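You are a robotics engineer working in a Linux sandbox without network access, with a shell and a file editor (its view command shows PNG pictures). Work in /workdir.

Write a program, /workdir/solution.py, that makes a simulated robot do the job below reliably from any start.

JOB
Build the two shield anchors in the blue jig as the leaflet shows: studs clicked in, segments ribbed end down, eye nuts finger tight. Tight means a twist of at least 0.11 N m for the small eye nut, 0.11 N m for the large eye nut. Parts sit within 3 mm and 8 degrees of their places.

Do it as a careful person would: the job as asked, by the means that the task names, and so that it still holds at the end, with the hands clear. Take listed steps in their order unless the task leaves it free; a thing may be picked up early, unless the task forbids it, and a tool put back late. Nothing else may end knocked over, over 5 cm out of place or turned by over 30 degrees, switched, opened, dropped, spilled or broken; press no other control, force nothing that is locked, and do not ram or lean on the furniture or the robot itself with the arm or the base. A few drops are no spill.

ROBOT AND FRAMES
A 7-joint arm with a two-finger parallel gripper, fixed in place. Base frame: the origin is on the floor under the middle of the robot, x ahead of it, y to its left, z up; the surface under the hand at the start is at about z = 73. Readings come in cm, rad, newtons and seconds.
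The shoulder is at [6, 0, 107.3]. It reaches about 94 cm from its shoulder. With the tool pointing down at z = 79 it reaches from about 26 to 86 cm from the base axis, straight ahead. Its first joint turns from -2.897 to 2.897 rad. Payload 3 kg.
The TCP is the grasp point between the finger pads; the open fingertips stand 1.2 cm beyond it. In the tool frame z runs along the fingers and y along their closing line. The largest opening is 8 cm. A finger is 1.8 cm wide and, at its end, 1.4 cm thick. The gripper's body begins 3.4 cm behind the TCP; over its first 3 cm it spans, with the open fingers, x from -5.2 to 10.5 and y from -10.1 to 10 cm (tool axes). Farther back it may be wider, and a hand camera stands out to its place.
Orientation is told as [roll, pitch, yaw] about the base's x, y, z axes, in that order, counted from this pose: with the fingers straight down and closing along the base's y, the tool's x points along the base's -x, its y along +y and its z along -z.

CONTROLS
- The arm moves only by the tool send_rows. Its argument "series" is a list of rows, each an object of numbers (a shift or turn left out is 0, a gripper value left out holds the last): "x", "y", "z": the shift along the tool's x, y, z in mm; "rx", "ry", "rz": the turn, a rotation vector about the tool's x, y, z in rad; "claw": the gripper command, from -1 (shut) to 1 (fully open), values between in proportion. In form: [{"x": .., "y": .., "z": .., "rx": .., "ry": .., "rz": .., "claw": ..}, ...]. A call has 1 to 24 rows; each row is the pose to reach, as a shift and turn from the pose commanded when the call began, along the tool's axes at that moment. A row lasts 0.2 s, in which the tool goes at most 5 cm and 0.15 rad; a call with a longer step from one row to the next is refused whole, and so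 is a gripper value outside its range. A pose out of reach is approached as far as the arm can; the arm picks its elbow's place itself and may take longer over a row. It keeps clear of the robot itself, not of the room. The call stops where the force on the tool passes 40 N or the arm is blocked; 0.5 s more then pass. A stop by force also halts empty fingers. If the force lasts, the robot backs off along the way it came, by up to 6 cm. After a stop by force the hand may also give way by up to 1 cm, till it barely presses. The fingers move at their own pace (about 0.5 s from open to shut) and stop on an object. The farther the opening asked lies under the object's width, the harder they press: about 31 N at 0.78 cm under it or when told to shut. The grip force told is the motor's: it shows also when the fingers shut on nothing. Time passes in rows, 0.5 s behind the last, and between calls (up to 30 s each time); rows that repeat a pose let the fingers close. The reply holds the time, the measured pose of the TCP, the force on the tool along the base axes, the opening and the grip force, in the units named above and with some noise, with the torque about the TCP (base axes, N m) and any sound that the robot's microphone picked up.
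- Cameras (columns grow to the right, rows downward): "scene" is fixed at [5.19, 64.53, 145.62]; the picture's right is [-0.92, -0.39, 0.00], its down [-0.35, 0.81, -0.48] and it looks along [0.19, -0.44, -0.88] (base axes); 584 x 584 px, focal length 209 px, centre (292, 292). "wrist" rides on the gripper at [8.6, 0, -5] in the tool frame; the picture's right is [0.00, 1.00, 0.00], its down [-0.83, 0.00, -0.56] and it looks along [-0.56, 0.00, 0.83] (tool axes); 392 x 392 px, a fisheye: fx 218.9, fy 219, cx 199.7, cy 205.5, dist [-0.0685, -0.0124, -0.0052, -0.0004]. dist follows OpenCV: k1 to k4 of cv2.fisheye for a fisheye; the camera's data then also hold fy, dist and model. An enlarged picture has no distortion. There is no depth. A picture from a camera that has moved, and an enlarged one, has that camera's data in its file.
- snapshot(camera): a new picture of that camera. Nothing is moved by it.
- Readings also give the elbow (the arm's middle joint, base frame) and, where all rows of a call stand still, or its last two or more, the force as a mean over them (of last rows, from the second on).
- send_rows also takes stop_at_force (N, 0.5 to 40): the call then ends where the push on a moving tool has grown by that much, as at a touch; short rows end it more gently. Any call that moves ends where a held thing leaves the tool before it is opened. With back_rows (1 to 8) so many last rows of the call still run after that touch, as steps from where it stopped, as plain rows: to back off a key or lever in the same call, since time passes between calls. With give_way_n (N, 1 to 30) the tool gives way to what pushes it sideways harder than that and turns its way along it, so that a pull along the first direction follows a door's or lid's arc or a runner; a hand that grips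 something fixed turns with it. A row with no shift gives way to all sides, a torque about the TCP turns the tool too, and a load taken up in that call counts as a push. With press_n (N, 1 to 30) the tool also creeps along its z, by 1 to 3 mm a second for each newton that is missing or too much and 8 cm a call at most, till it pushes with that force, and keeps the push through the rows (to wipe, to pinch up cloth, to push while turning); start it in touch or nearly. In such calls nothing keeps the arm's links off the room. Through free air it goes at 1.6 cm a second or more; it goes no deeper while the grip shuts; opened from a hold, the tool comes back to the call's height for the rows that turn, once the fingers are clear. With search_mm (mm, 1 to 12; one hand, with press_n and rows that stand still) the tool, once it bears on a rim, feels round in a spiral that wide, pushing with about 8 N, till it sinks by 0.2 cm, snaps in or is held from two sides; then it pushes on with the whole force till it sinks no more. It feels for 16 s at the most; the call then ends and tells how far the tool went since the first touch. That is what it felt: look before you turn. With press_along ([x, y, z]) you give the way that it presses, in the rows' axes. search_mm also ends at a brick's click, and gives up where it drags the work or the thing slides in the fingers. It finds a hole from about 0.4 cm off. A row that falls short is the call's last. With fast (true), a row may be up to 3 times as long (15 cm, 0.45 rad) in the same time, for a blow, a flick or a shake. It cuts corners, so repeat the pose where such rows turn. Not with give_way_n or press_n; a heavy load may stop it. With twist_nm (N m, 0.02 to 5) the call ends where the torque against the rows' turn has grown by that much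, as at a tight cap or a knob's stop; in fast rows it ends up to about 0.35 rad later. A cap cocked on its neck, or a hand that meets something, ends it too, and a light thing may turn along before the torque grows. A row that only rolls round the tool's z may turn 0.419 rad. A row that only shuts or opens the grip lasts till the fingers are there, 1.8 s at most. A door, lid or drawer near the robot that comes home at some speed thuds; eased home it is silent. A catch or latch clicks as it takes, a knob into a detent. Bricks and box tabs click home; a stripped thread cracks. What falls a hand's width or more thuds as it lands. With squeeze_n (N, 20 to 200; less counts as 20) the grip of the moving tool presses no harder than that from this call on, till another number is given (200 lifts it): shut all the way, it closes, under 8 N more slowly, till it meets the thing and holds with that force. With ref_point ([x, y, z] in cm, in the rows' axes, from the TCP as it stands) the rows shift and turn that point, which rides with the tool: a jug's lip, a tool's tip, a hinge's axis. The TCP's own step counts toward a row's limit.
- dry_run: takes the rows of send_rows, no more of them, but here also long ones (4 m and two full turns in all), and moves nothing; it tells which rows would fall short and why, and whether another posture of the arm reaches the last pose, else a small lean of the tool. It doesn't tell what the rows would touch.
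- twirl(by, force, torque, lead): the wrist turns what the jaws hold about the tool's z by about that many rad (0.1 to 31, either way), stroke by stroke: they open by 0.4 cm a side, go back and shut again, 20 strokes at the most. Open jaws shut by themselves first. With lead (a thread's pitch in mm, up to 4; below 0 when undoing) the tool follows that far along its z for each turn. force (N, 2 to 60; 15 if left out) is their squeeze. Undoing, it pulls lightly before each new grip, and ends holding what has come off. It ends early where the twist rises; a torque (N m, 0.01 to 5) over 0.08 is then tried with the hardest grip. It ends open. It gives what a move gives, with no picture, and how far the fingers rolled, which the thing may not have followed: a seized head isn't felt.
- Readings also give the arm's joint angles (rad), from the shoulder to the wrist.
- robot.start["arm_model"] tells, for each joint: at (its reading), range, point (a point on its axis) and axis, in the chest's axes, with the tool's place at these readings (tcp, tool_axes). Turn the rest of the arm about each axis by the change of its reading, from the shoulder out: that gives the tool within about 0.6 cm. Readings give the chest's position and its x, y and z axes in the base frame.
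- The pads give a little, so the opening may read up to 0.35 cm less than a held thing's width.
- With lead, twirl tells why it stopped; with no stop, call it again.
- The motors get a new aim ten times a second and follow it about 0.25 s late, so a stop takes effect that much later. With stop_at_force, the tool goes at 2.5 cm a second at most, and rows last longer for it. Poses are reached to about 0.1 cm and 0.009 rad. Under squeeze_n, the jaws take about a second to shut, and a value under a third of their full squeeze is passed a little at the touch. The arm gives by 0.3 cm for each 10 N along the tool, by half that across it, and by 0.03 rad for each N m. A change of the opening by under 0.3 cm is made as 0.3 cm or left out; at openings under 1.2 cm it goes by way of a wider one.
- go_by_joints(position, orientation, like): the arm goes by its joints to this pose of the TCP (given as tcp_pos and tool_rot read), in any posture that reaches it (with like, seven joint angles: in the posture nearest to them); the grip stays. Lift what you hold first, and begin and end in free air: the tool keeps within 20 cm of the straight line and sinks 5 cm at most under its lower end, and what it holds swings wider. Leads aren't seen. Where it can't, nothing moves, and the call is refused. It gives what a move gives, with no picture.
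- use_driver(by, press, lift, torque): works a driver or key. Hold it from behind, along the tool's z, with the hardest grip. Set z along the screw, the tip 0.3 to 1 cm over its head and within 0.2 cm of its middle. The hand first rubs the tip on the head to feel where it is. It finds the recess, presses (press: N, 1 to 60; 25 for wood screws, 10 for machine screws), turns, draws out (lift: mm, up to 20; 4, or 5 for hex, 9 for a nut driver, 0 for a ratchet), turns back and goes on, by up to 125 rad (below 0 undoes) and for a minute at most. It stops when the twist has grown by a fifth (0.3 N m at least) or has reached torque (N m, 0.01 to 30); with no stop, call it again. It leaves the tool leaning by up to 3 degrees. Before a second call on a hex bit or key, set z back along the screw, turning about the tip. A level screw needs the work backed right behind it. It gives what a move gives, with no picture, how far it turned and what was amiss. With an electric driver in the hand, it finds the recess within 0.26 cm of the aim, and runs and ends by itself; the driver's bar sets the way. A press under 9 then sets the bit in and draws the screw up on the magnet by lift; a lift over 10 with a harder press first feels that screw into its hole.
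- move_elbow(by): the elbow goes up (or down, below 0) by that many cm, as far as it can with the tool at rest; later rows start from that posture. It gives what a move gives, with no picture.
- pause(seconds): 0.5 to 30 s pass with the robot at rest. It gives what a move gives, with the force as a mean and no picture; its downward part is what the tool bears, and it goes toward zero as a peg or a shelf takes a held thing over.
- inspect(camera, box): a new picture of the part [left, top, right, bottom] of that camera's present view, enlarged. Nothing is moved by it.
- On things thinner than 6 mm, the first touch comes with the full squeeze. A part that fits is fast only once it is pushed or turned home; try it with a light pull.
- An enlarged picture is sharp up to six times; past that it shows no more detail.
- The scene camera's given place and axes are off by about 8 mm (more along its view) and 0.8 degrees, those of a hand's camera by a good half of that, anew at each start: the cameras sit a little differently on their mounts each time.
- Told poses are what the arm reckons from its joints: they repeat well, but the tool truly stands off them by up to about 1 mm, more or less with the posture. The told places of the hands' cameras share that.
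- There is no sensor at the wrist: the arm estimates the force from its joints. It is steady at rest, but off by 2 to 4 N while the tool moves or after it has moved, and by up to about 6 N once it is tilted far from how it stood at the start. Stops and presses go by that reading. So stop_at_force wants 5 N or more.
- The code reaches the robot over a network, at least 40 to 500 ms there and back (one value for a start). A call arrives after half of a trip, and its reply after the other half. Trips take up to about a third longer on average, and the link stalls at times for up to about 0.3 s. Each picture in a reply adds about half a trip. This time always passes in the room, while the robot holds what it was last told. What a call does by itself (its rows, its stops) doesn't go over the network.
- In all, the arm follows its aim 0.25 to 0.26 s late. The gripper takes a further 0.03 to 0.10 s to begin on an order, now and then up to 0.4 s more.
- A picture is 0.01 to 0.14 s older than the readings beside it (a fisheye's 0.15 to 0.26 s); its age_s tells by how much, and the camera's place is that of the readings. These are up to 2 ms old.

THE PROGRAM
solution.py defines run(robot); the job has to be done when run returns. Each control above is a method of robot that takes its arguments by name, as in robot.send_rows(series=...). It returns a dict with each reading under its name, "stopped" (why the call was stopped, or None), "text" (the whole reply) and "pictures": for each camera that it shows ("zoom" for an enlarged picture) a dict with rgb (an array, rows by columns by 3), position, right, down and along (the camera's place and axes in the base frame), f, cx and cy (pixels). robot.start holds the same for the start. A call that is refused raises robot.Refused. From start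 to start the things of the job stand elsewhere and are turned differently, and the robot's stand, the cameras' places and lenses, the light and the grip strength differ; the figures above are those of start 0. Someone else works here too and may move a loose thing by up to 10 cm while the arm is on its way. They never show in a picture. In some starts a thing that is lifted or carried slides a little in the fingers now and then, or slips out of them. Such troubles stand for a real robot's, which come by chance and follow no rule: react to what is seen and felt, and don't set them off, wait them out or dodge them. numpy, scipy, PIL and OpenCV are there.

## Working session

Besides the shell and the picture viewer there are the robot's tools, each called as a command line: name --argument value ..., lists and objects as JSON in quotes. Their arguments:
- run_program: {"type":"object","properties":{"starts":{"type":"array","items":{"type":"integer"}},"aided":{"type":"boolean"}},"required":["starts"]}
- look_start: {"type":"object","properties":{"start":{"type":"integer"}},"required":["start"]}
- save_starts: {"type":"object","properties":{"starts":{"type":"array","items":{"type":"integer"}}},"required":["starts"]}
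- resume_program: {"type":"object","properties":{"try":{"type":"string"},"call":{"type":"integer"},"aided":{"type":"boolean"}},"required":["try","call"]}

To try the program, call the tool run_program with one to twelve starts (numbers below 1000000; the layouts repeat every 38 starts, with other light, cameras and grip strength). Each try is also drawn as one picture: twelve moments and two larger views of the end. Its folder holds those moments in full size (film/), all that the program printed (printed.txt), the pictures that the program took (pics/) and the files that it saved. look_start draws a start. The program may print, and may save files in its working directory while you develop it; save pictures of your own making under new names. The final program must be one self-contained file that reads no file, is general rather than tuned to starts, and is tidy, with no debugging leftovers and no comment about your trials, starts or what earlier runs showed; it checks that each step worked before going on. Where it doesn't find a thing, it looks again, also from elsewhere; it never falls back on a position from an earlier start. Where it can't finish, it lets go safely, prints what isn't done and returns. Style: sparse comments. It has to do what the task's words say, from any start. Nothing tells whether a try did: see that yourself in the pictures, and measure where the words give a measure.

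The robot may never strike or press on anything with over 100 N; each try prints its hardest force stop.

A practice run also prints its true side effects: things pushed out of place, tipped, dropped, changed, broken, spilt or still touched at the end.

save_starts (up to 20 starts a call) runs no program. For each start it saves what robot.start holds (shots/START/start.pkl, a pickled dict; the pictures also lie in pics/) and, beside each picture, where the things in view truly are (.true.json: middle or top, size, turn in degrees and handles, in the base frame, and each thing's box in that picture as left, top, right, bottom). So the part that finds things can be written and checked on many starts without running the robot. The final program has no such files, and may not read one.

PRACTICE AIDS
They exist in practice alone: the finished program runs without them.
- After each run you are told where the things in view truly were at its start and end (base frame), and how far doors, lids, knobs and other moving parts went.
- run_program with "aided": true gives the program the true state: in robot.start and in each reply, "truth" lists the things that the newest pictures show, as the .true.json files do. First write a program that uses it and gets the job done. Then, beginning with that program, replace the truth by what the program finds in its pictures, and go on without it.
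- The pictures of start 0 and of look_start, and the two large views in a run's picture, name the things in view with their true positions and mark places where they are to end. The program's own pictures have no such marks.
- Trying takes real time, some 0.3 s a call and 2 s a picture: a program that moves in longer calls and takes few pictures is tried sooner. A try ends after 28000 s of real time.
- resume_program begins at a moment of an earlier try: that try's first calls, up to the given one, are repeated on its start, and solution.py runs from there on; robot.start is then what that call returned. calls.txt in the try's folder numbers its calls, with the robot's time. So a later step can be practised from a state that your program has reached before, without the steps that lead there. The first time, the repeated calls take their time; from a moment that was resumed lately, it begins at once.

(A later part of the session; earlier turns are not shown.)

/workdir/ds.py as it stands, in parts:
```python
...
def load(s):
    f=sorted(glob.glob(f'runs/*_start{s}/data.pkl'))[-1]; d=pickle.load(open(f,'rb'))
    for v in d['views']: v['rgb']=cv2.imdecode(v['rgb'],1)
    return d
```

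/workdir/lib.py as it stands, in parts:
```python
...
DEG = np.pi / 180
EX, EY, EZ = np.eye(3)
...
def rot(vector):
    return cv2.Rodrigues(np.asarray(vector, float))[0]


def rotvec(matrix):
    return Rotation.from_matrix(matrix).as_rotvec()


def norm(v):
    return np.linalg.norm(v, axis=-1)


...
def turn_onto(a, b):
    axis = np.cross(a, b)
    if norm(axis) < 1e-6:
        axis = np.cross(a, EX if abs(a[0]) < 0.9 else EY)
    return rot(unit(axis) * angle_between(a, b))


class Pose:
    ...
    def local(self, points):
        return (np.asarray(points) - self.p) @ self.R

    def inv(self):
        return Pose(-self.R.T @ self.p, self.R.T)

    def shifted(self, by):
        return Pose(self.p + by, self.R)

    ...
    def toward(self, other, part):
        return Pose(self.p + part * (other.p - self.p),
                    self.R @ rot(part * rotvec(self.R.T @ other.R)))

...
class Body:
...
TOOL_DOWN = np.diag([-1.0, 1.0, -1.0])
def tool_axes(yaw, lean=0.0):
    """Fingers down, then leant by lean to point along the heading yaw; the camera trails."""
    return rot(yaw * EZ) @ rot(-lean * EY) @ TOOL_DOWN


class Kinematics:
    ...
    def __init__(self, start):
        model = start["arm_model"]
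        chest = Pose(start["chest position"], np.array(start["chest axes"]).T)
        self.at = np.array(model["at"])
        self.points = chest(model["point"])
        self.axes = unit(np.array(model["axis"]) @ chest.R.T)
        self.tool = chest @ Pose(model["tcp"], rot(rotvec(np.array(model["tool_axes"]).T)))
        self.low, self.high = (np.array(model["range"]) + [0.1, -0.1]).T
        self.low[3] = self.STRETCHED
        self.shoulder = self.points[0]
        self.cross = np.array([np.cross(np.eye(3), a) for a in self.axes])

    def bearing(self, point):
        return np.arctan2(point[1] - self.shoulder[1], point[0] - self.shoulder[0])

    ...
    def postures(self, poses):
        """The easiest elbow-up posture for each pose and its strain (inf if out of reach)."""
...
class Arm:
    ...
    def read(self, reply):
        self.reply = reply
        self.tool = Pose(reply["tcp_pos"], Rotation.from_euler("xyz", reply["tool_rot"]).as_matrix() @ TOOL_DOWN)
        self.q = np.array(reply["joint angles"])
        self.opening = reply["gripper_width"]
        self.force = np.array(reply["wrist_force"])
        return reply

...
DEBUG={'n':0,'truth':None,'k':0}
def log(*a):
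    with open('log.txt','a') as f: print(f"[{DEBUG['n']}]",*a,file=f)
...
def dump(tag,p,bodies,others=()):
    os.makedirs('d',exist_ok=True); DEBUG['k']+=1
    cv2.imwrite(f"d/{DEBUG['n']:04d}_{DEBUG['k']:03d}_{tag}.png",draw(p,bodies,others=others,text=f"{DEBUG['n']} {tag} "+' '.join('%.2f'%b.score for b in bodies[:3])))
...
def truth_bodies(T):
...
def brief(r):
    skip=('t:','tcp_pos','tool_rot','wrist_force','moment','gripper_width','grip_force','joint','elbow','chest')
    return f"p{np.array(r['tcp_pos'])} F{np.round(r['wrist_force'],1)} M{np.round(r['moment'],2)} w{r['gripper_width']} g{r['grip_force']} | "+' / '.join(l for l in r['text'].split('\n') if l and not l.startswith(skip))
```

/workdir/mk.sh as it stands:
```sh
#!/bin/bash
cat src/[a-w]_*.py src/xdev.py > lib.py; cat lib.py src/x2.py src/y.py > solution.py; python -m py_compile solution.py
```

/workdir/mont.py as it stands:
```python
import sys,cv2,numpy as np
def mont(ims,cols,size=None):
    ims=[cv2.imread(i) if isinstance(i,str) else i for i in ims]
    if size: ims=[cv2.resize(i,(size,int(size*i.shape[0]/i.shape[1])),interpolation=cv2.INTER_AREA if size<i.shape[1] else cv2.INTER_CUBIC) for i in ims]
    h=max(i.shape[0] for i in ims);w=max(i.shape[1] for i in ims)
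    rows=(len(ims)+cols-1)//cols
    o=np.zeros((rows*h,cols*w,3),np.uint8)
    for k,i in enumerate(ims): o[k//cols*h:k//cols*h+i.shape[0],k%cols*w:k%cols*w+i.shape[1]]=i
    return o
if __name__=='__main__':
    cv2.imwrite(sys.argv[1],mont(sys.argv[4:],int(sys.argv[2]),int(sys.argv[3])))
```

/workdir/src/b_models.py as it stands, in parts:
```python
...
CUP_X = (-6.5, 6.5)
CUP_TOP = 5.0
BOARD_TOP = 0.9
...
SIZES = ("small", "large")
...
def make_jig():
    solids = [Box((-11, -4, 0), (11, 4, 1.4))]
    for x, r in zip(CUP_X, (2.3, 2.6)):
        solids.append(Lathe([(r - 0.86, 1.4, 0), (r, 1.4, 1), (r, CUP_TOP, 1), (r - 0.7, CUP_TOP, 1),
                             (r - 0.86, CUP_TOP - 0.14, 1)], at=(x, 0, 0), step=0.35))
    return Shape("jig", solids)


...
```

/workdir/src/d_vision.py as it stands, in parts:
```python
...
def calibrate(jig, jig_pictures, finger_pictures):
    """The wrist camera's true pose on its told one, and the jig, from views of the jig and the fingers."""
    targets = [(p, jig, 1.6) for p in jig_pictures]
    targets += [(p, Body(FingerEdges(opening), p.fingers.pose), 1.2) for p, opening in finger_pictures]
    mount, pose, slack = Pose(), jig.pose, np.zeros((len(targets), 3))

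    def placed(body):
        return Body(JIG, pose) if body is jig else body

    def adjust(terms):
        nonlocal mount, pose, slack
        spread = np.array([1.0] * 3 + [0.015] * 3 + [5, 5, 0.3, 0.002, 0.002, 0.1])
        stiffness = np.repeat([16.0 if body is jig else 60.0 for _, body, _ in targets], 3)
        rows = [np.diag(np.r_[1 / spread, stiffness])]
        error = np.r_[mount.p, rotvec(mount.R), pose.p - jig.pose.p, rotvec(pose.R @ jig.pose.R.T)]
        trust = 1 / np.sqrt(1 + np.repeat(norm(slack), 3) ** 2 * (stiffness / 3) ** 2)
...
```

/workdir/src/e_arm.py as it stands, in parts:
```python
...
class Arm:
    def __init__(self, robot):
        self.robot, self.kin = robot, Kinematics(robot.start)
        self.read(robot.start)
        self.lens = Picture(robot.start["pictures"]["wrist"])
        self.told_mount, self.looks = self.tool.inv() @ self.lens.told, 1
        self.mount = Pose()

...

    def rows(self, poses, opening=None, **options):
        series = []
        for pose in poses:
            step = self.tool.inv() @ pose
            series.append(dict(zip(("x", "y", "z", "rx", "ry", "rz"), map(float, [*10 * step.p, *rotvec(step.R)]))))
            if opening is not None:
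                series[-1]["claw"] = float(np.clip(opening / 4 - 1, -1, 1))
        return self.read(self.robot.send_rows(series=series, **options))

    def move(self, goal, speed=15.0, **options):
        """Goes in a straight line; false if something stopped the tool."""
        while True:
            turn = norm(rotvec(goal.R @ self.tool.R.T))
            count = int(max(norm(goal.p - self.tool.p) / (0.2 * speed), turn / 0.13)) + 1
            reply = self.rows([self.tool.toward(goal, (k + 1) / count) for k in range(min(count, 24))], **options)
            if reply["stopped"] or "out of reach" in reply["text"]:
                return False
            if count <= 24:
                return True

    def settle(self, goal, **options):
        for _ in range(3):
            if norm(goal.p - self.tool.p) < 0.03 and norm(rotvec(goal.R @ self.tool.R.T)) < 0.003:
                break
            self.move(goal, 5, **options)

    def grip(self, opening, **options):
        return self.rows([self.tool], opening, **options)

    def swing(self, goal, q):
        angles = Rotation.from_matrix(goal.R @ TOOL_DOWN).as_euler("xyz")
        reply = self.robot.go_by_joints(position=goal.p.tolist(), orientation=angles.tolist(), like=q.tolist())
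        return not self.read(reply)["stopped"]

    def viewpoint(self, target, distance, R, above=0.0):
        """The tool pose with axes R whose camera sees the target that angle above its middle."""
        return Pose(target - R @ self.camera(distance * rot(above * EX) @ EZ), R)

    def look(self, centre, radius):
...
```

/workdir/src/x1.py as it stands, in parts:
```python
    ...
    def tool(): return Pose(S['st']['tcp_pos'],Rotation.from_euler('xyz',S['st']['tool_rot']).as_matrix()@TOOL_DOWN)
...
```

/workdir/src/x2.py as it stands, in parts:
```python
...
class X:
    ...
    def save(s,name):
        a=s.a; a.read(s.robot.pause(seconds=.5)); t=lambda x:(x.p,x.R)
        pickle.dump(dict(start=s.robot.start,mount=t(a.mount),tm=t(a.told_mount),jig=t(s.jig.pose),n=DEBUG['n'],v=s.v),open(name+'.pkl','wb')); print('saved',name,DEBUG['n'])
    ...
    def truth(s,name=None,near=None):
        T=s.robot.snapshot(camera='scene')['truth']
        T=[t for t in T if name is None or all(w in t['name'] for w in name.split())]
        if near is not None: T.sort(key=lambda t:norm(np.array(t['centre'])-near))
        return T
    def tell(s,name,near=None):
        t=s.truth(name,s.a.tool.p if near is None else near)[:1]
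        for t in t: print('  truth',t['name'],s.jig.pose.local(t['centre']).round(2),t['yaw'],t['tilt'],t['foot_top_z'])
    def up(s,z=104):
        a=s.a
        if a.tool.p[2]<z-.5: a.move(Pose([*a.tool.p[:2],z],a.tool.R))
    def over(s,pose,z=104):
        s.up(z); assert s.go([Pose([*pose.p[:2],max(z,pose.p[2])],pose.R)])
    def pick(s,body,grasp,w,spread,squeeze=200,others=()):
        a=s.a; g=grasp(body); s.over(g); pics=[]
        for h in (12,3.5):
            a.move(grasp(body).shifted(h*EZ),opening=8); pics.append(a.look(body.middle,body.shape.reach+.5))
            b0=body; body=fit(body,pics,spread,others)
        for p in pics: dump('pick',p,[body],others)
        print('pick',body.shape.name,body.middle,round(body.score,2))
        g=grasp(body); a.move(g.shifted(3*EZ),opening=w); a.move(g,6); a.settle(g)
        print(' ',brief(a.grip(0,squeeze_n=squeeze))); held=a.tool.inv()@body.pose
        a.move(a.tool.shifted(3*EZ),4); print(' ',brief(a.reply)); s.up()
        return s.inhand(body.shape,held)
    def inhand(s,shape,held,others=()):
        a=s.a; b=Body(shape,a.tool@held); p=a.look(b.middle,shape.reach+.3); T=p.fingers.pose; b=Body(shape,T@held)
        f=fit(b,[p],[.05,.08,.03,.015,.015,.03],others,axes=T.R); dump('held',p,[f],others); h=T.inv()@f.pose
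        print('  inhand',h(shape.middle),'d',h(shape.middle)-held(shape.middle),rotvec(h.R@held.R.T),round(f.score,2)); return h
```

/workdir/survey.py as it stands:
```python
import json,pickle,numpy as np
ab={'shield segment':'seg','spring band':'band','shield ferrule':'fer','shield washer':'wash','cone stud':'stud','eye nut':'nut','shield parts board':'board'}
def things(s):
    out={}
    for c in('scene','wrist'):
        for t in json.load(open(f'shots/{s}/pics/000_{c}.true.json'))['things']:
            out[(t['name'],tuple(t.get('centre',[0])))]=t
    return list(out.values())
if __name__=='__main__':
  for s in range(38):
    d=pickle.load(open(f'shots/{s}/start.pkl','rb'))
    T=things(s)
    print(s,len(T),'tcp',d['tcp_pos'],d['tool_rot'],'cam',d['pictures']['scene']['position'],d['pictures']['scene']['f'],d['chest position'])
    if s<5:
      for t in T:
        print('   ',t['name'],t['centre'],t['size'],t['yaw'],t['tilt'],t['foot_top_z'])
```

View /workdir/tmp/a.png

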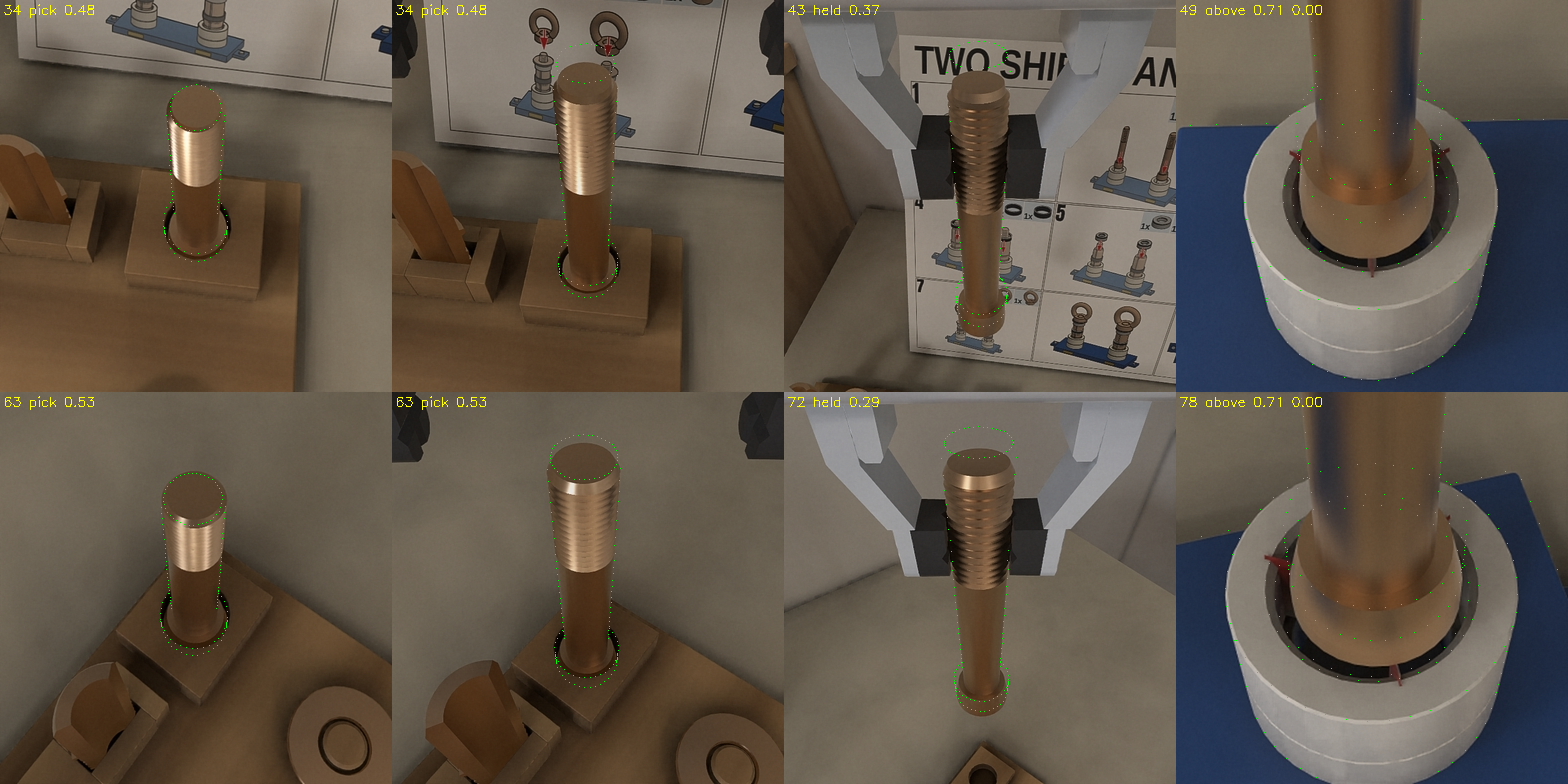

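```bash
cd /workdir && python - <<'EOF'
from survey import things
print(sorted(set(min(t['foot_top_z'][0] for t in things(s) if t['tilt']==0 and 'foot_top_z' in t) for s in range(38))))
EOF
python - <<'EOF'
import re
s=open('/workdir/src/d_vision.py').read()
s=s.replace("""    mount, pose, slack = Pose(), jig.pose, np.zeros((len(targets), 3))
""","""    mount, pose, slack = Pose(), jig.pose, np.zeros((len(targets), 3))
    for picture, _ in finger_pictures:
        picture.fingers = None
""")
open('/workdir/src/d_vision.py','w').write(s)
EOF
cat > src/y.py <<'EOF'
def run(robot):
    x=X(robot); a=x.a; print(norm(DEBUG['cal'][0]),np.array(DEBUG['cal'][1])); x.save('cal')
    def d(p0): s=p0.inv()@a.tool; return np.r_[s.p*10,rotvec(s.R)*1000].round(1)
    for key,st in(('x',.3),('y',.3),('z',.3),('rx',.002)):
        p0=a.tool
        for k in [1]*5+[-1]*5:
            a.read(x.robot.send_rows(series=[{key:st*k}])); log(key,k,d(p0),a.force)
    p0=a.tool
    for k in range(4):
        a.read(x.robot.pause(seconds=1)); log('p',d(p0),a.force)
    for v in((20,0,0),(0,20,0),(0,0,-40),(-20,0,0),(0,0,-5),(0,0,-100)):
        a.read(x.robot.send_rows(series=[dict(zip('xyz',np.array(v)*f)) for f in(.3,.6,1.,1.,.6,.3,0.)])); log(v,d(p0),a.force)
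        a.read(x.robot.pause(seconds=1)); log('p',d(p0),a.force)
EOF
./mk.sh
```

```text
[73.0]
```

run_program --starts '[1]' --aided true

```text
start 1: the program ran to its end; ended at 92 s after 83 calls; force stops 0; side effects: none; picture: runs/009_start1/film.png
truly, at the start (base frame, cm): small shield segment middle [33.7, 67.1, 77.6], turned -42.0 degrees; small shield segment middle [37.4, 63.8, 77.6], turned -42.0 degrees; small shield segment middle [41.1, 60.4, 77.6], turned -42.0 degrees; small spring band middle [21.5, 42.5, 73.5], turned 40.0 degrees; small shield ferrule middle [36.8, 43.8, 74.5], turned 50.0 degrees; small shield washer middle [39.8, 50.7, 74.8], turned -42.0 degrees; large shield segment middle [62.4, 37.2, 77.3], turned -64.0 degrees; large shield segment middle [66.8, 12.7, 78.2], turned -23.0 degrees; large shield segment middle [72.2, 13.4, 78.2], turned -29.0 degrees; large spring band middle [46.3, 14.7, 73.5], turned -170.0 degrees; large shield ferrule middle [48.3, 22.7, 73.6], turned 40.0 degrees; large shield washer middle [73.1, 3.6, 74.8], turned -29.0 degrees; small cone stud middle [45.5, 56.4, 79.3], turned -42.0 degrees; small eye nut middle [42.9, 29.1, 74.2], turned 138.0 degrees; large cone stud middle [77.4, 10.4, 80.1], turned -29.0 degrees; large eye nut middle [66.5, -6.5, 75.0], turned 29.0 degrees
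truly, at the end (base frame, cm): small shield segment middle [33.7, 67.1, 77.6], turned -42.0 degrees; small shield segment middle [37.4, 63.8, 77.6], turned -42.0 degrees; small shield segment middle [41.1, 60.4, 77.6], turned -42.0 degrees; small spring band middle [21.5, 42.5, 73.5], turned 40.0 degrees; small shield ferrule middle [36.8, 43.8, 74.5], turned 50.0 degrees; small shield washer middle [39.8, 50.7, 74.8], turned -42.0 degrees; large shield segment middle [62.4, 37.2, 77.3], turned -64.0 degrees; large shield segment middle [66.8, 12.7, 78.2], turned -23.0 degrees; large shield segment middle [72.2, 13.4, 78.2], turned -29.0 degrees; large spring band middle [46.3, 14.7, 73.5], turned -170.0 degrees; large shield ferrule middle [48.3, 22.7, 73.6], turned 40.0 degrees; large shield washer middle [73.1, 3.6, 74.8], turned -29.0 degrees; small cone stud middle [45.5, 56.4, 79.3], turned -42.0 degrees; small eye nut middle [42.9, 29.1, 74.2], turned 138.0 degrees; large cone stud middle [77.4, 10.4, 80.1], turned -29.0 degrees; large eye nut middle [66.5, -6.5, 75.0], turned 29.0 degrees
jig [49.827 33.596 72.867] 0.8429921859684436
[0.047 0.049 0.069 0.067 0.093 0.04  0.07  0.073 0.062 0.05  0.043 0.066 0.01  0.016 0.02  0.021] [0.886 0.844 0.633 0.63  0.774 0.842 0.865 0.736 0.873 0.877 0.706 0.648 0.861 0.774 0.942 0.897]
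saved cal 27
```

```bash
cd /workdir && cat runs/009_start1/log.txt | cut -d' ' -f2- | tr -s ' '
```

```text
x 1 [0. 0. 0. 0. 0. 0.] [1.7 1.2 1.4]
x 1 [0. 0. 0. 0. 0. 0.] [1.8 1. 1.6]
x 1 [0. 0. 0. 0. 0. 0.] [1.8 1.1 1.6]
x 1 [1.7 0.2 0.1 0. 0. 0. ] [ 1.1 -0.3 -1.2]
x 1 [1.7 0.2 0.1 0. 0. 0. ] [ 1.1 -0.4 -1.2]
x -1 [1.7 0.2 0.1 0. 0. 0. ] [ 1.1 -0.5 -0.9]
x -1 [1.7 0.2 0.1 0. 0. 0. ] [ 1. -0.4 -1.3]
x -1 [ 0.7 0.2 -0.2 -2. 0. 0. ] [ 0.3 0. -0.6]
x -1 [ 0.6 0.2 -0.2 0. 0. 0. ] [ 0.5 0.1 -0.4]
x -1 [ 0.6 0.2 -0.2 0. 0. 0. ] [ 0.2 0.1 -0.7]
y 1 [-0.7 0.6 0.2 0. 0. 0. ] [ 0.9 -0.8 -1.4]
y 1 [-0.7 0.5 0.2 0. 0. 0. ] [ 0.9 -0.8 -1.3]
y 1 [-0.7 0.5 0.2 0. 0. 0. ] [ 1. -0.8 -1.4]
y 1 [-0.7 0.6 0.2 0. 0. 0. ] [ 1. -0.9 -1.3]
y 1 [ 0.1 1.2 -0. 0. 0. 0. ] [ 2.4 -1.2 -0.5]
y -1 [ 0.1 1.2 -0. 0. 0. 0. ] [ 2.3 -1.2 -0.5]
y -1 [-0.7 0.4 0.2 -2. 0. 0. ] [ 1.9 -1.6 -1.6]
y -1 [-0.7 0.5 0.3 0. 0. 0. ] [ 1.8 -1.6 -1.6]
y -1 [-0.7 0.5 0.3 0. 0. 0. ] [ 2. -1.8 -1.5]
y -1 [-0.7 0.5 0.3 0. 0. 0. ] [ 1.9 -1.6 -1.7]
z 1 [0. 0. 0. 0. 0. 0.] [ 1.9 -1.6 -1.6]
z 1 [-0.1 0. 1. 0. 0. 0. ] [ 2.2 -1.3 -0.6]
z 1 [-0.1 -0.1 0.8 0. 0. 0. ] [ 2.3 -1.5 -0.6]
z 1 [-0.1 -0.1 0.9 0. 0. 0. ] [ 2.2 -1.4 -0.6]
z 1 [0. 0. 1.8 0. 0. 0. ] [ 1.5 -1.1 -0.5]
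z -1 [0. 0. 1.6 0. 0. 0. ] [ 1.5 -1.2 -0.4]
z -1 [0.2 0.1 0.6 0. 0. 0. ] [ 1.9 -0.4 -0.5]
z -1 [0.2 0. 0.7 0. 0. 0. ] [ 1.6 -0.5 -0.5]
z -1 [0.2 0. 0.7 0. 0. 0. ] [ 1.9 -0.4 -0.6]
z -1 [-0. -0. -0.4 0. 0. 0. ] [ 1.5 -0.7 -0.3]
rx 1 [-0.1 0.1 0.1 0. 0. 0. ] [ 1.6 -0.6 -0.4]
rx 1 [-0.1 0.1 0.1 0. 0. 0. ] [ 1.6 -0.5 -0.5]
rx 1 [-0.1 0.1 0.1 0. 0. 0. ] [ 1.5 -0.6 -0.4]
rx 1 [-0.1 0.1 0.1 0. 0. 0. ] [ 1.6 -0.5 -0.4]
rx 1 [ 0.1 -0.9 0.2 5. 7. -1. ] [ 0.2 1.6 -0.8]
rx -1 [ 0.1 -0.7 0.1 5. 5. -1. ] [ 0.5 1.8 -1. ]
rx -1 [ 0.1 -0.7 0.2 5. 5. -1. ] [ 0.4 1.7 -0.8]
rx -1 [ 0.1 -0.4 0.2 -2. -1. -1. ] [ 0.8 1.6 -0.9]
rx -1 [ 0.2 -0.5 0.3 -1. -0. -1. ] [ 0.8 1.6 -0.8]
rx -1 [ 0.2 -0.5 0.3 -2. -0. -1. ] [ 0.9 1.8 -0.8]
p [ 0. 0. 0. 1. -0. -0.] [ 0.6 1.6 -0.9]
p [0. 0. 0. 0. 0. 0.] [ 0.6 1.6 -0.9]
p [ 0. 0. 0. 1. -0. -0.] [ 0.6 1.6 -0.9]
p [ 0. 0. 0. 1. -0. -0.] [ 0.6 1.6 -0.9]
(20, 0, 0) [0.1 0.6 0.4 0. 0. 0. ] [-0.8 0.1 -0.2]
p [0.2 0.4 0.3 0. 0. 0. ] [-0.9 0. -0.2]
(0, 20, 0) [0.1 0.3 0.3 0. 0. 0. ] [-0.5 1.3 -0.5]
p [ 0.1 0.5 0.3 1. -0. -0. ] [-0.5 1.4 -0.5]
(0, 0, -40) [ 0.2 0.1 -0. 0. 0. 0. ] [-0.2 0.2 1.4]
p [-0.2 0.3 -0.3 1. -0. -0. ] [-0.2 0.3 1.4]
(-20, 0, 0) [-0.4 0.4 -0.1 1. -1. 0. ] [ 1.3 -0.6 0. ]
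p [-0.6 0.4 0. 1. -0. -0. ] [ 1.3 -0.5 -0.3]
(0, 0, -5) [-0.5 0.4 -0.2 0. -1. 0. ] [ 0. 1.4 -0.4]
p [-0.5 0.4 -0.2 1. -0. -0. ] [ 0.3 1.1 -0.5]
(0, 0, -100) [-0.3 0.7 -0.1 0. 0. 0. ] [ 0.6 -0.5 0.9]
p [-0.1 0.7 -0.1 1. -0. -0. ] [ 0.3 -0.4 1.2]
```

```bash
cd /workdir && python - <<'EOF'
s=open('/workdir/src/e_arm.py').read()
a=s.index("    def rows(");b=s.index("    def viewpoint")
s=s[:a]+'''    def rows(self, poses, opening=None, **options):
        """Sends the poses as rows; false if the tool was stopped or fell short."""
        series = []
        for pose in poses:
            step = self.aim.inv() @ pose
            series.append(dict(zip(("x", "y", "z", "rx", "ry", "rz"), map(float, [*10 * step.p, *rotvec(step.R)]))))
            if opening is not None:
                series[-1]["claw"] = float(np.clip(opening / 4 - 1, -1, 1))
        reply = self.read(self.robot.send_rows(series=series, **options))
        done = not reply["stopped"] and "out of reach" not in reply["text"]
        self.aim = poses[-1] if done and "press_n" not in options else self.tool
        return done

    def move(self, goal, speed=15.0, **options):
        while True:
            turn = norm(rotvec(goal.R @ self.aim.R.T))
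            count = int(max(norm(goal.p - self.aim.p) / (0.2 * speed), turn / 0.13)) + 1
            done = self.rows([self.aim.toward(goal, (k + 1) / count) for k in range(min(count, 24))], **options)
            if count <= 24 or not done:
                return done

    def trim(self):
        """Takes the present lag behind the commanded pose as lasting, as it does on a way that goes on."""
        self.aim = self.tool

    def grip(self, opening, **options):
        return self.rows([self.aim], opening, **options)

    def swing(self, goal, q):
        angles = Rotation.from_matrix(goal.R @ TOOL_DOWN).as_euler("xyz")
        reply = self.read(self.robot.go_by_joints(position=goal.p.tolist(), orientation=angles.tolist(),
                                                  like=q.tolist()))
        self.aim = self.tool if reply["stopped"] else goal
        return not reply["stopped"]

'''+s[b:]
s=s.replace("        self.read(robot.start)\n","        self.read(robot.start)\n        self.aim = self.tool\n")
open('/workdir/src/e_arm.py','w').write(s)
s=open('/workdir/src/x2.py').read()
s=s.replace("a.move(Pose([*a.tool.p[:2],z],a.tool.R))","a.move(Pose([*a.aim.p[:2],z],a.aim.R))")
s=s.replace("g=grasp(body); a.move(g.shifted(3*EZ),opening=w); a.move(g,6); a.settle(g)","g=grasp(body); a.move(g.shifted(3.2*EZ),opening=w); s.down(g)")
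s=s.replace("for h in (12,3.5)","for h in (13,4.5)")
s=s.replace("print(' ',brief(a.grip(0,squeeze_n=squeeze))); held=a.tool.inv()@body.pose","a.grip(0,squeeze_n=squeeze); print(' ',brief(a.reply)); held=a.tool.inv()@body.pose")
s=s.replace("a.move(a.tool.shifted(3*EZ),4); print(' ',brief(a.reply)); s.up()","a.move(a.aim.shifted(3*EZ),4); s.up()")
s=s.replace("    def pick(","""    def down(s,g):
        a=s.a; a.move(g.shifted(1.2*EZ),8); e=a.tool.p-a.aim.p; a.trim(); a.move(g,4); print('  err',e.round(2),(a.tool.p-g.p).round(2),rotvec(a.tool.R@g.R.T))
    def pick(""")
s=s.replace("s.jig.pose.local(t['centre']).round(2)","s.jig.pose.local(t['centre']).round(2)[:2]")
open('/workdir/src/x2.py','w').write(s)
s=open('/workdir/src/b_models.py').read()
s=s.replace("CUP_TOP = 5.0","CUP_TOP = 4.9").replace("(11, 4, 1.4)","(11, 4, 1.3)").replace("(r - 0.86, 1.4, 0), (r, 1.4, 1)","(r - 0.86, 1.3, 0), (r, 1.3, 1)")
open('/workdir/src/b_models.py','w').write(s)
EOF
cat > src/y.py <<'EOF'
def run(robot):
    x=X(robot); a=x.a; x.save('cal')
    for size in (0,1):
        b=truth_bodies(x.truth(SIZES[size]+' stud'))[0]; S=b.shape
        held=x.pick(b,lambda b:Pose(b.pose([0,0,S.height-1.6]),tool_axes(a.kin.bearing(b.middle))),3.5,[.2,.2,.1,.02,.02,.001])
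        seat=x.jig.pose([CUP_X[size],0,CUP_TOP]); R=tool_axes(a.kin.bearing(seat)); R=turn_onto(R@held.z,EZ)@R
        g=Pose(seat+.5*EZ-R@held.p,R); x.over(g); x.down(g)
        p=a.look(seat,3.5); dump('above',p,[x.jig,Body(S,a.tool@held)])
        a.move(g.shifted(-6*EZ),2.5,stop_at_force=8); print(brief(a.reply),(a.tool@held).p[2]); x.tell('stud')
        a.rows([a.aim]*10,press_n=30); print(brief(a.reply),(a.tool@held).p[2]); x.tell('stud')
        a.grip(4); x.up(95); x.tell('stud')
    x.save('studs')
EOF
./mk.sh
```

```text
(no output)
```

run_program --starts '[1]' --aided true

```text
start 1: the program ran to its end; ended at 91 s after 78 calls; force stops 0; side effects: none; picture: runs/010_start1/film.png
truly, at the start (base frame, cm): small shield segment middle [33.7, 67.1, 77.6], turned -42.0 degrees; small shield segment middle [37.4, 63.8, 77.6], turned -42.0 degrees; small shield segment middle [41.1, 60.4, 77.6], turned -42.0 degrees; small spring band middle [21.5, 42.5, 73.5], turned 40.0 degrees; small shield ferrule middle [36.8, 43.8, 74.5], turned 50.0 degrees; small shield washer middle [39.8, 50.7, 74.8], turned -42.0 degrees; large shield segment middle [62.4, 37.2, 77.3], turned -64.0 degrees; large shield segment middle [66.8, 12.7, 78.2], turned -23.0 degrees; large shield segment middle [72.2, 13.4, 78.2], turned -29.0 degrees; large spring band middle [46.3, 14.7, 73.5], turned -170.0 degrees; large shield ferrule middle [48.3, 22.7, 73.6], turned 40.0 degrees; large shield washer middle [73.1, 3.6, 74.8], turned -29.0 degrees; small cone stud middle [45.5, 56.4, 79.3], turned -42.0 degrees; small eye nut middle [42.9, 29.1, 74.2], turned 138.0 degrees; large cone stud middle [77.4, 10.4, 80.1], turned -29.0 degrees;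 large eye nut middle [66.5, -6.5, 75.0], turned 29.0 degrees
truly, at the end (base frame, cm): small shield segment middle [33.7, 67.1, 77.6], turned -42.0 degrees; small shield segment middle [37.4, 63.8, 77.6], turned -42.0 degrees; small shield segment middle [41.1, 60.4, 77.6], turned -42.0 degrees; small spring band middle [21.5, 42.5, 73.5], turned 40.0 degrees; small shield ferrule middle [36.8, 43.8, 74.5], turned 50.0 degrees; small shield washer middle [39.8, 50.7, 74.8], turned -42.0 degrees; large shield segment middle [62.4, 37.2, 77.3], turned -64.0 degrees; large shield segment middle [66.8, 12.7, 78.2], turned -23.0 degrees; large shield segment middle [72.2, 13.4, 78.2], turned -29.0 degrees; large spring band middle [46.3, 14.7, 73.5], turned -170.0 degrees; large shield ferrule middle [48.3, 22.7, 73.6], turned 40.0 degrees; large shield washer middle [73.1, 3.6, 74.8], turned -29.0 degrees; small cone stud middle [45.2, 38.2, 79.8], turned -54.0 degrees; small eye nut middle [42.9, 29.1, 74.2], turned 138.0 degrees; large cone stud middle [54.4, 29.0, 80.6], turned -6.0 degrees; large eye nut middle [66.5, -6.5, 75.0], turned 29.0 degrees
jig [49.824 33.587 72.975] 0.8370908112549957
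saved cal 27
pick small stud [45.5   56.407 79.393] 0.5
  err [ 0.02 -0.01  0.07] [ 0.02  0.01 -0.06] [ 0.002 -0.001 -0.003]
  p[45.45 56.27 83.15] F[-0.5 -0.7  1.4] M[ 0.03 -0.19  0.07] w1.56 g37.6 | mean force: [-0.59, -0.54, 1.24]
  inhand [-0.093  0.004  3.802] d [ 0.041 -0.033  0.045] [0.006 0.023 0.   ] 0.5
  err [-0.01  0.02 -0.03] [-0.03  0.04  0.04] [-0.     0.005  0.001]
p[45.24 38.12 83.82] F[ 0.5  1.2 -1.8] M[-0.02  0.09 -0.03] w1.56 g38.4 | stopped in row 10: the force on the tool changed by as much as was asked; the commanded pose now lies on the row's line, as far along as the tool got 74.61726333427623
  truth small cone stud [-6.46  0.07] -54.0 1 [74.5, 85.4]
p[45.18 38.13 83.63] F[-6.  -7.6 25.7] M[-0.26  0.15  0.02] w1.56 g38.5 | mean force: [-5.8, -7.51, 24.83] / heard: snap 74.42763880875042
  truth small cone stud [-6.46  0.07] -54.0 0 [74.4, 85.2]
  truth small cone stud [-6.53 -0.  ] -54.0 0 [74.4, 85.2]
pick large stud [77.457 10.406 80.083] 0.58
  err [-0.03  0.01  0.05] [ 0.03  0.   -0.02] [-0.005 -0.001 -0.005]
  p[77.43 10.41 84.58] F[ 0.4 -0.1  0.6] M[-0.01  0.09  0.05] w1.97 g37.9 | mean force: [0.3, -0.17, 0.57]
  inhand [-0.024  0.011  4.535] d [0.003 0.005 0.038] [0.006 0.006 0.   ] 0.67
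  err [ 0.03 -0.   -0.01] [-0.05  0.03  0.05] [-0.004  0.001 -0.001]
p[54.44 29.02 85.23] F[ 1.1 -0.3 -1.5] M[ 0.06  0.01 -0.08] w1.97 g38.0 | stopped in row 10: the force on the tool changed by as much as was asked; the commanded pose now lies on the row's line, as far along as the tool got 74.54467444235156
  truth large cone stud [ 6.48 -0.02] -6.0 0 [74.5, 86.9]
p[54.46 29.   85.09] F[-7.5 -5.5 26.6] M[ 0.02  0.16 -0.12] w1.97 g37.9 | mean force: [-6.2, -4.42, 23.1] / heard: snap 74.40472577355423
  truth large cone stud [ 6.48 -0.02] -6.0 0 [74.4, 86.8]
  truth large cone stud [ 6.48 -0.02] -6.0 0 [74.4, 86.7]
saved studs 78
```

```bash
cd /workdir && cat > last.sh <<'EOF'
#!/bin/bash
# montage of the dumps of the newest run: last.sh cols size [glob]
d=$(ls -d runs/* | sort | tail -1); python mont.py tmp/a.png ${1:-4} ${2:-392} $d/d/${3:-*}; echo $d
EOF
chmod +x last.sh; ./last.sh
```

```text
runs/010_start1
```

View /workdir/tmp/a.png

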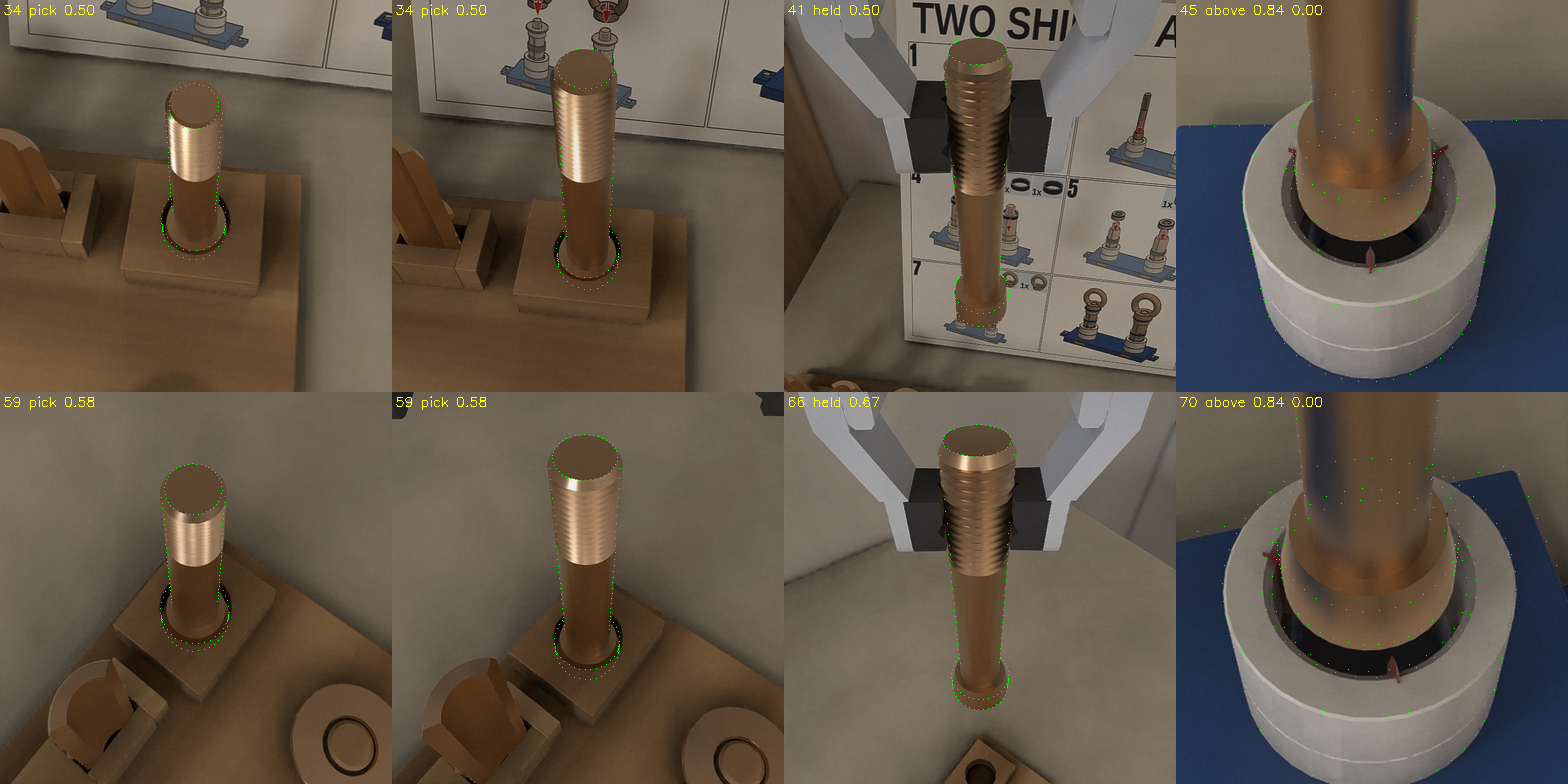

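```bash
cd /workdir && cat > src/y.py <<'EOF'
def run(robot):
    x=X(robot,'../010_start1/studs.pkl'); a=x.a; J=x.jig.pose
    for size in (0,1):
      for n,(b,ang) in enumerate(zip(truth_bodies(x.truth(SIZES[size]+' segment'))[::-1],(90,-30,210))):
        S=b.shape; G=Pose([S.rim*np.cos(54*DEG)+.3,0,S.height-.1],TOOL_DOWN)
        if np.cos(np.arctan2(b.pose.R[1,0],b.pose.R[0,0])-a.kin.bearing(b.middle))<0: G=G@Pose(R=rot(np.pi*EZ))
        held=x.pick(b,lambda b:b.pose@G,2*S.rim+.6,[.2,.2,.1,.01,.01,.1],squeeze=20)
        seat=J@Pose([CUP_X[size],0,CUP_TOP],rot(ang*DEG*EZ)); g=seat@held.inv(); out=seat.R[:,0]
        x.over(g.shifted(out)); a.move(g.shifted(out+3.5*EZ)); a.move(g.shifted(out*.05+3.*EZ)); x.down(g.shifted(.4*EZ+.03*out))
        p=a.look(seat.p+3*EZ,5); dump('above',p,[x.jig,Body(S,a.tool@held)])
        a.move(g.shifted(-3*EZ),1.5,stop_at_force=8); print(brief(a.reply)[:90],(a.tool@held).p[2]); x.tell('segment')
        a.grip(a.opening+.6); a.move(a.aim.shifted(3*EZ),5); x.tell('segment')
        p=a.look(seat.p+3*EZ,5); dump('after',p,[])
    x.save('segs')
EOF
./mk.sh
```

```text
(no output)
```

resume_program --try "010_start1" --call 78 --aided true

```text
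start 1: the program crashed; ended at 136 s after 39 calls; force stops 0; side effects: sh seg small1 is still touched; picture: runs/011_start1/film.png
truly, at the start (base frame, cm): small shield segment middle [33.7, 67.1, 77.6], turned -42.0 degrees; small shield segment middle [37.4, 63.8, 77.6], turned -42.0 degrees; small shield segment middle [41.1, 60.4, 77.6], turned -42.0 degrees; small spring band middle [21.5, 42.5, 73.5], turned 40.0 degrees; small shield ferrule middle [36.8, 43.8, 74.5], turned 50.0 degrees; small shield washer middle [39.8, 50.7, 74.8], turned -42.0 degrees; large shield segment middle [62.4, 37.2, 77.3], turned -64.0 degrees; large shield segment middle [66.8, 12.7, 78.2], turned -23.0 degrees; large shield segment middle [72.2, 13.4, 78.2], turned -29.0 degrees; large spring band middle [46.3, 14.7, 73.5], turned -170.0 degrees; large shield ferrule middle [48.3, 22.7, 73.6], turned 40.0 degrees; large shield washer middle [73.1, 3.6, 74.8], turned -29.0 degrees; small cone stud middle [45.5, 56.4, 79.3], turned -42.0 degrees; small eye nut middle [42.9, 29.1, 74.2], turned 138.0 degrees; large cone stud middle [77.4, 10.4, 80.1], turned -29.0 degrees; large eye nut middle [66.5, -6.5, 75.0], turned 29.0 degrees
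truly, at the end (base frame, cm): small shield segment middle [33.7, 67.1, 77.6], turned -42.0 degrees; small shield segment middle [37.4, 63.8, 100.5], turned -42.0 degrees; small shield segment middle [46.0, 38.9, 79.7], turned -42.0 degrees; small spring band middle [21.5, 42.5, 73.5], turned 40.0 degrees; small shield ferrule middle [36.8, 43.8, 74.5], turned 50.0 degrees; small shield washer middle [39.8, 50.7, 74.8], turned -42.0 degrees; large shield segment middle [62.4, 37.2, 77.3], turned -64.0 degrees; large shield segment middle [66.8, 12.7, 78.2], turned -23.0 degrees; large shield segment middle [72.2, 13.4, 78.2], turned -29.0 degrees; large spring band middle [46.3, 14.7, 73.5], turned -170.0 degrees; large shield ferrule middle [48.3, 22.7, 73.6], turned 40.0 degrees; large shield washer middle [73.1, 3.6, 74.8], turned -29.0 degrees; small cone stud middle [45.2, 38.2, 79.8], turned -54.0 degrees; small eye nut middle [42.9, 29.1, 74.2], turned 138.0 degrees; large cone stud middle [54.4, 29.0, 80.6], turned -6.0 degrees; large eye nut middle [66.5, -6.5, 75.0], turned 29.0 degrees
pick small segment [41.073 60.372 77.569] 0.61
  err [0.03 0.   0.  ] [ 0.02 -0.02 -0.01] [ 0.001  0.001 -0.002]
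  p[41.15 60.41 81.16] F[ 1.  -0.2  2.4] M[-0.05  0.02  0.21] w2.21 g18.5 | mean force: [1.02, -0.25, 2.38]
  inhand [0.096 0.01  3.598] d [-0.006 -0.015  0.008] [-0.004  0.007 -0.001] 0.6
  err [0.02 0.   0.05] [ 0.02  0.02 -0.02] [-0.002 -0.004  0.003]
p[46.06 39.04 83.38] F[1.1 0.2 0.5] M[-0.11 -0.1   0.07] w2.21 g17.7 | stopped in row 11:  76.08044130428604
  truth small shield segment [-6.53  1.13] -42.0 1 [76.0, 83.4]
  truth small shield segment [-6.46  1.06] -42.0 0 [76.0, 83.4]
pick small segment [37.333 63.673 77.576] 0.6
  err [0.03 0.01 0.01] [ 0.01 -0.    0.03] [-0.004  0.001 -0.001]
  p[37.39 63.72 81.1 ] F[-0.4 -0.9  1.6] M[ 0.11 -0.13  0.01] w2.21 g18.9 | mean force: [0.05, -0.38, 1.79]
  inhand [0.071 0.016 3.541] d [-0.002  0.004  0.017] [-0.002  0.007 -0.006] 0.64
Traceback (most recent call last):
  File "solution.py", line 882, in run
    x.over(g.shifted(out)); a.move(g.shifted(out+3.5*EZ)); a.move(g.shifted(out*.05+3.*EZ)); x.down(g.shifted(.4*EZ+.03*out))
    ~~~~~~^^^^^^^^^^^^^^^^
  File "solution.py", line 856, in over
    s.up(z); assert s.go([Pose([*pose.p[:2],max(z,pose.p[2])],pose.R)])
                    ~~~~^^^^^^^^^^^^^^^^^^^^^^^^^^^^^^^^^^^^^^^^^^^^^^^
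AssertionError
```

```bash
cd /workdir && ./last.sh 5 310; cat runs/011*/printed.txt | cut -c1-130 | head -30
```

```text
runs/011_start1
pick small segment [41.073 60.372 77.569] 0.61
  err [0.03 0.   0.  ] [ 0.02 -0.02 -0.01] [ 0.001  0.001 -0.002]
  p[41.15 60.41 81.16] F[ 1.  -0.2  2.4] M[-0.05  0.02  0.21] w2.21 g18.5 | mean force: [1.02, -0.25, 2.38]
  inhand [0.096 0.01  3.598] d [-0.006 -0.015  0.008] [-0.004  0.007 -0.001] 0.6
  err [0.02 0.   0.05] [ 0.02  0.02 -0.02] [-0.002 -0.004  0.003]
p[46.06 39.04 83.38] F[1.1 0.2 0.5] M[-0.11 -0.1   0.07] w2.21 g17.7 | stopped in row 11:  76.08044130428604
  truth small shield segment [-6.53  1.13] -42.0 1 [76.0, 83.4]
  truth small shield segment [-6.46  1.06] -42.0 0 [76.0, 83.4]
pick small segment [37.333 63.673 77.576] 0.6
  err [0.03 0.01 0.01] [ 0.01 -0.    0.03] [-0.004  0.001 -0.001]
  p[37.39 63.72 81.1 ] F[-0.4 -0.9  1.6] M[ 0.11 -0.13  0.01] w2.21 g18.9 | mean force: [0.05, -0.38, 1.79]
  inhand [0.071 0.016 3.541] d [-0.002  0.004  0.017] [-0.002  0.007 -0.006] 0.64
Traceback (most recent call last):
  File "solution.py", line 882, in run
    x.over(g.shifted(out)); a.move(g.shifted(out+3.5*EZ)); a.move(g.shifted(out*.05+3.*EZ)); x.down(g.shifted(.4*EZ+.03*out))
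    ~~~~~~^^^^^^^^^^^^^^^^
  File "solution.py", line 856, in over
    s.up(z); assert s.go([Pose([*pose.p[:2],max(z,pose.p[2])],pose.R)])
                    ~~~~^^^^^^^^^^^^^^^^^^^^^^^^^^^^^^^^^^^^^^^^^^^^^^^
AssertionError
```

View /workdir/tmp/a.png

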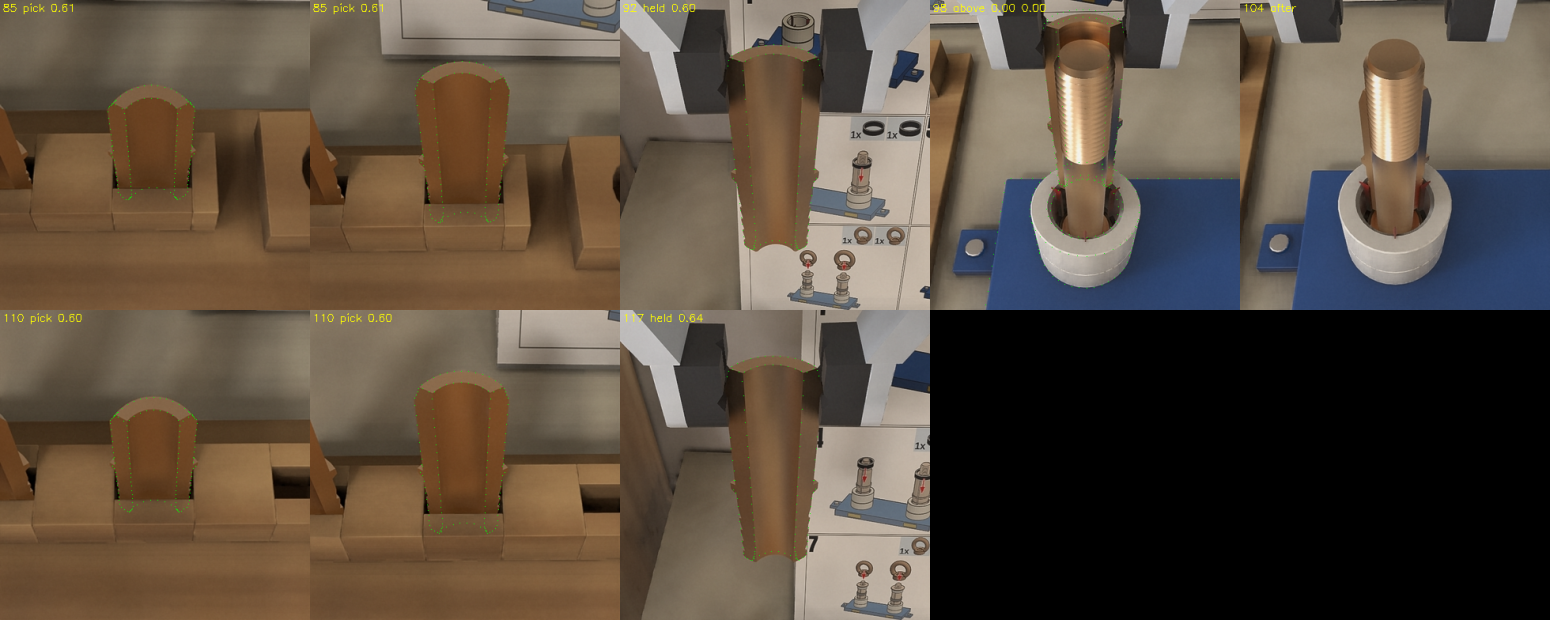

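```bash
cd /workdir && python - <<'EOF'
import pickle
d=pickle.load(open('shots/1/start.pkl','rb')); print(d['arm_model'])
s=open('src/y.py').read()
s=s.replace("""        held=x.pick""","""        seat=J@Pose([CUP_X[size],0,CUP_TOP],rot(ang*DEG*EZ))
        if not np.isfinite(a.kin.postures([b.pose@G,seat@G])[1].sum()): G=G@Pose(R=rot(np.pi*EZ))
        held=x.pick""")
open('src/y.py','w').write(s)
s=open('src/x2.py').read()
s=s.replace("print('  err'","log('  err'").replace("print(' ',brief(a.reply)); held","log(' ',brief(a.reply)); held").replace("print('  inhand'","log('  inhand'")
open('src/x2.py','w').write(s)
EOF
./mk.sh
```

```text
{'at': [0.96953, -0.29636, 0.00087, 2.62323, 0.00017, 0.81489, 0.97005], 'range': [[-2.86234, 2.86234], [-1.72788, 1.72788], [-2.86234, 2.86234], [0.10472, 3.03687], [-2.86234, 2.86234], [-0.57596, 3.12414], [-3.64774, 2.07694]], 'point': [[6.0, 0.0, 0.0], [6.0, 0.0, 0.0], [0.78, -7.61, 30.22], [5.24, -1.1, 32.63], [24.22, 26.62, 12.29], [24.22, 26.62, 12.29], [29.2, 33.88, 1.58]], 'axis': [[0.0, 0.0, 1.0], [-0.8247, 0.5656, 0.0], [-0.1652, -0.2408, 0.9564], [-0.8251, 0.565, -0.0002], [0.4111, 0.6002, -0.6861], [-0.825, 0.5651, -0.0001], [0.0, -0.0003, -1.0]], 'slides': [False, False, False, False, False, False, False], 'tcp': [29.2, 33.87, -8.42], 'tool_axes': [[-1.0, -0.0001, 0.0], [-0.0001, 1.0, -0.0003], [0.0, -0.0003, -1.0]]}
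```

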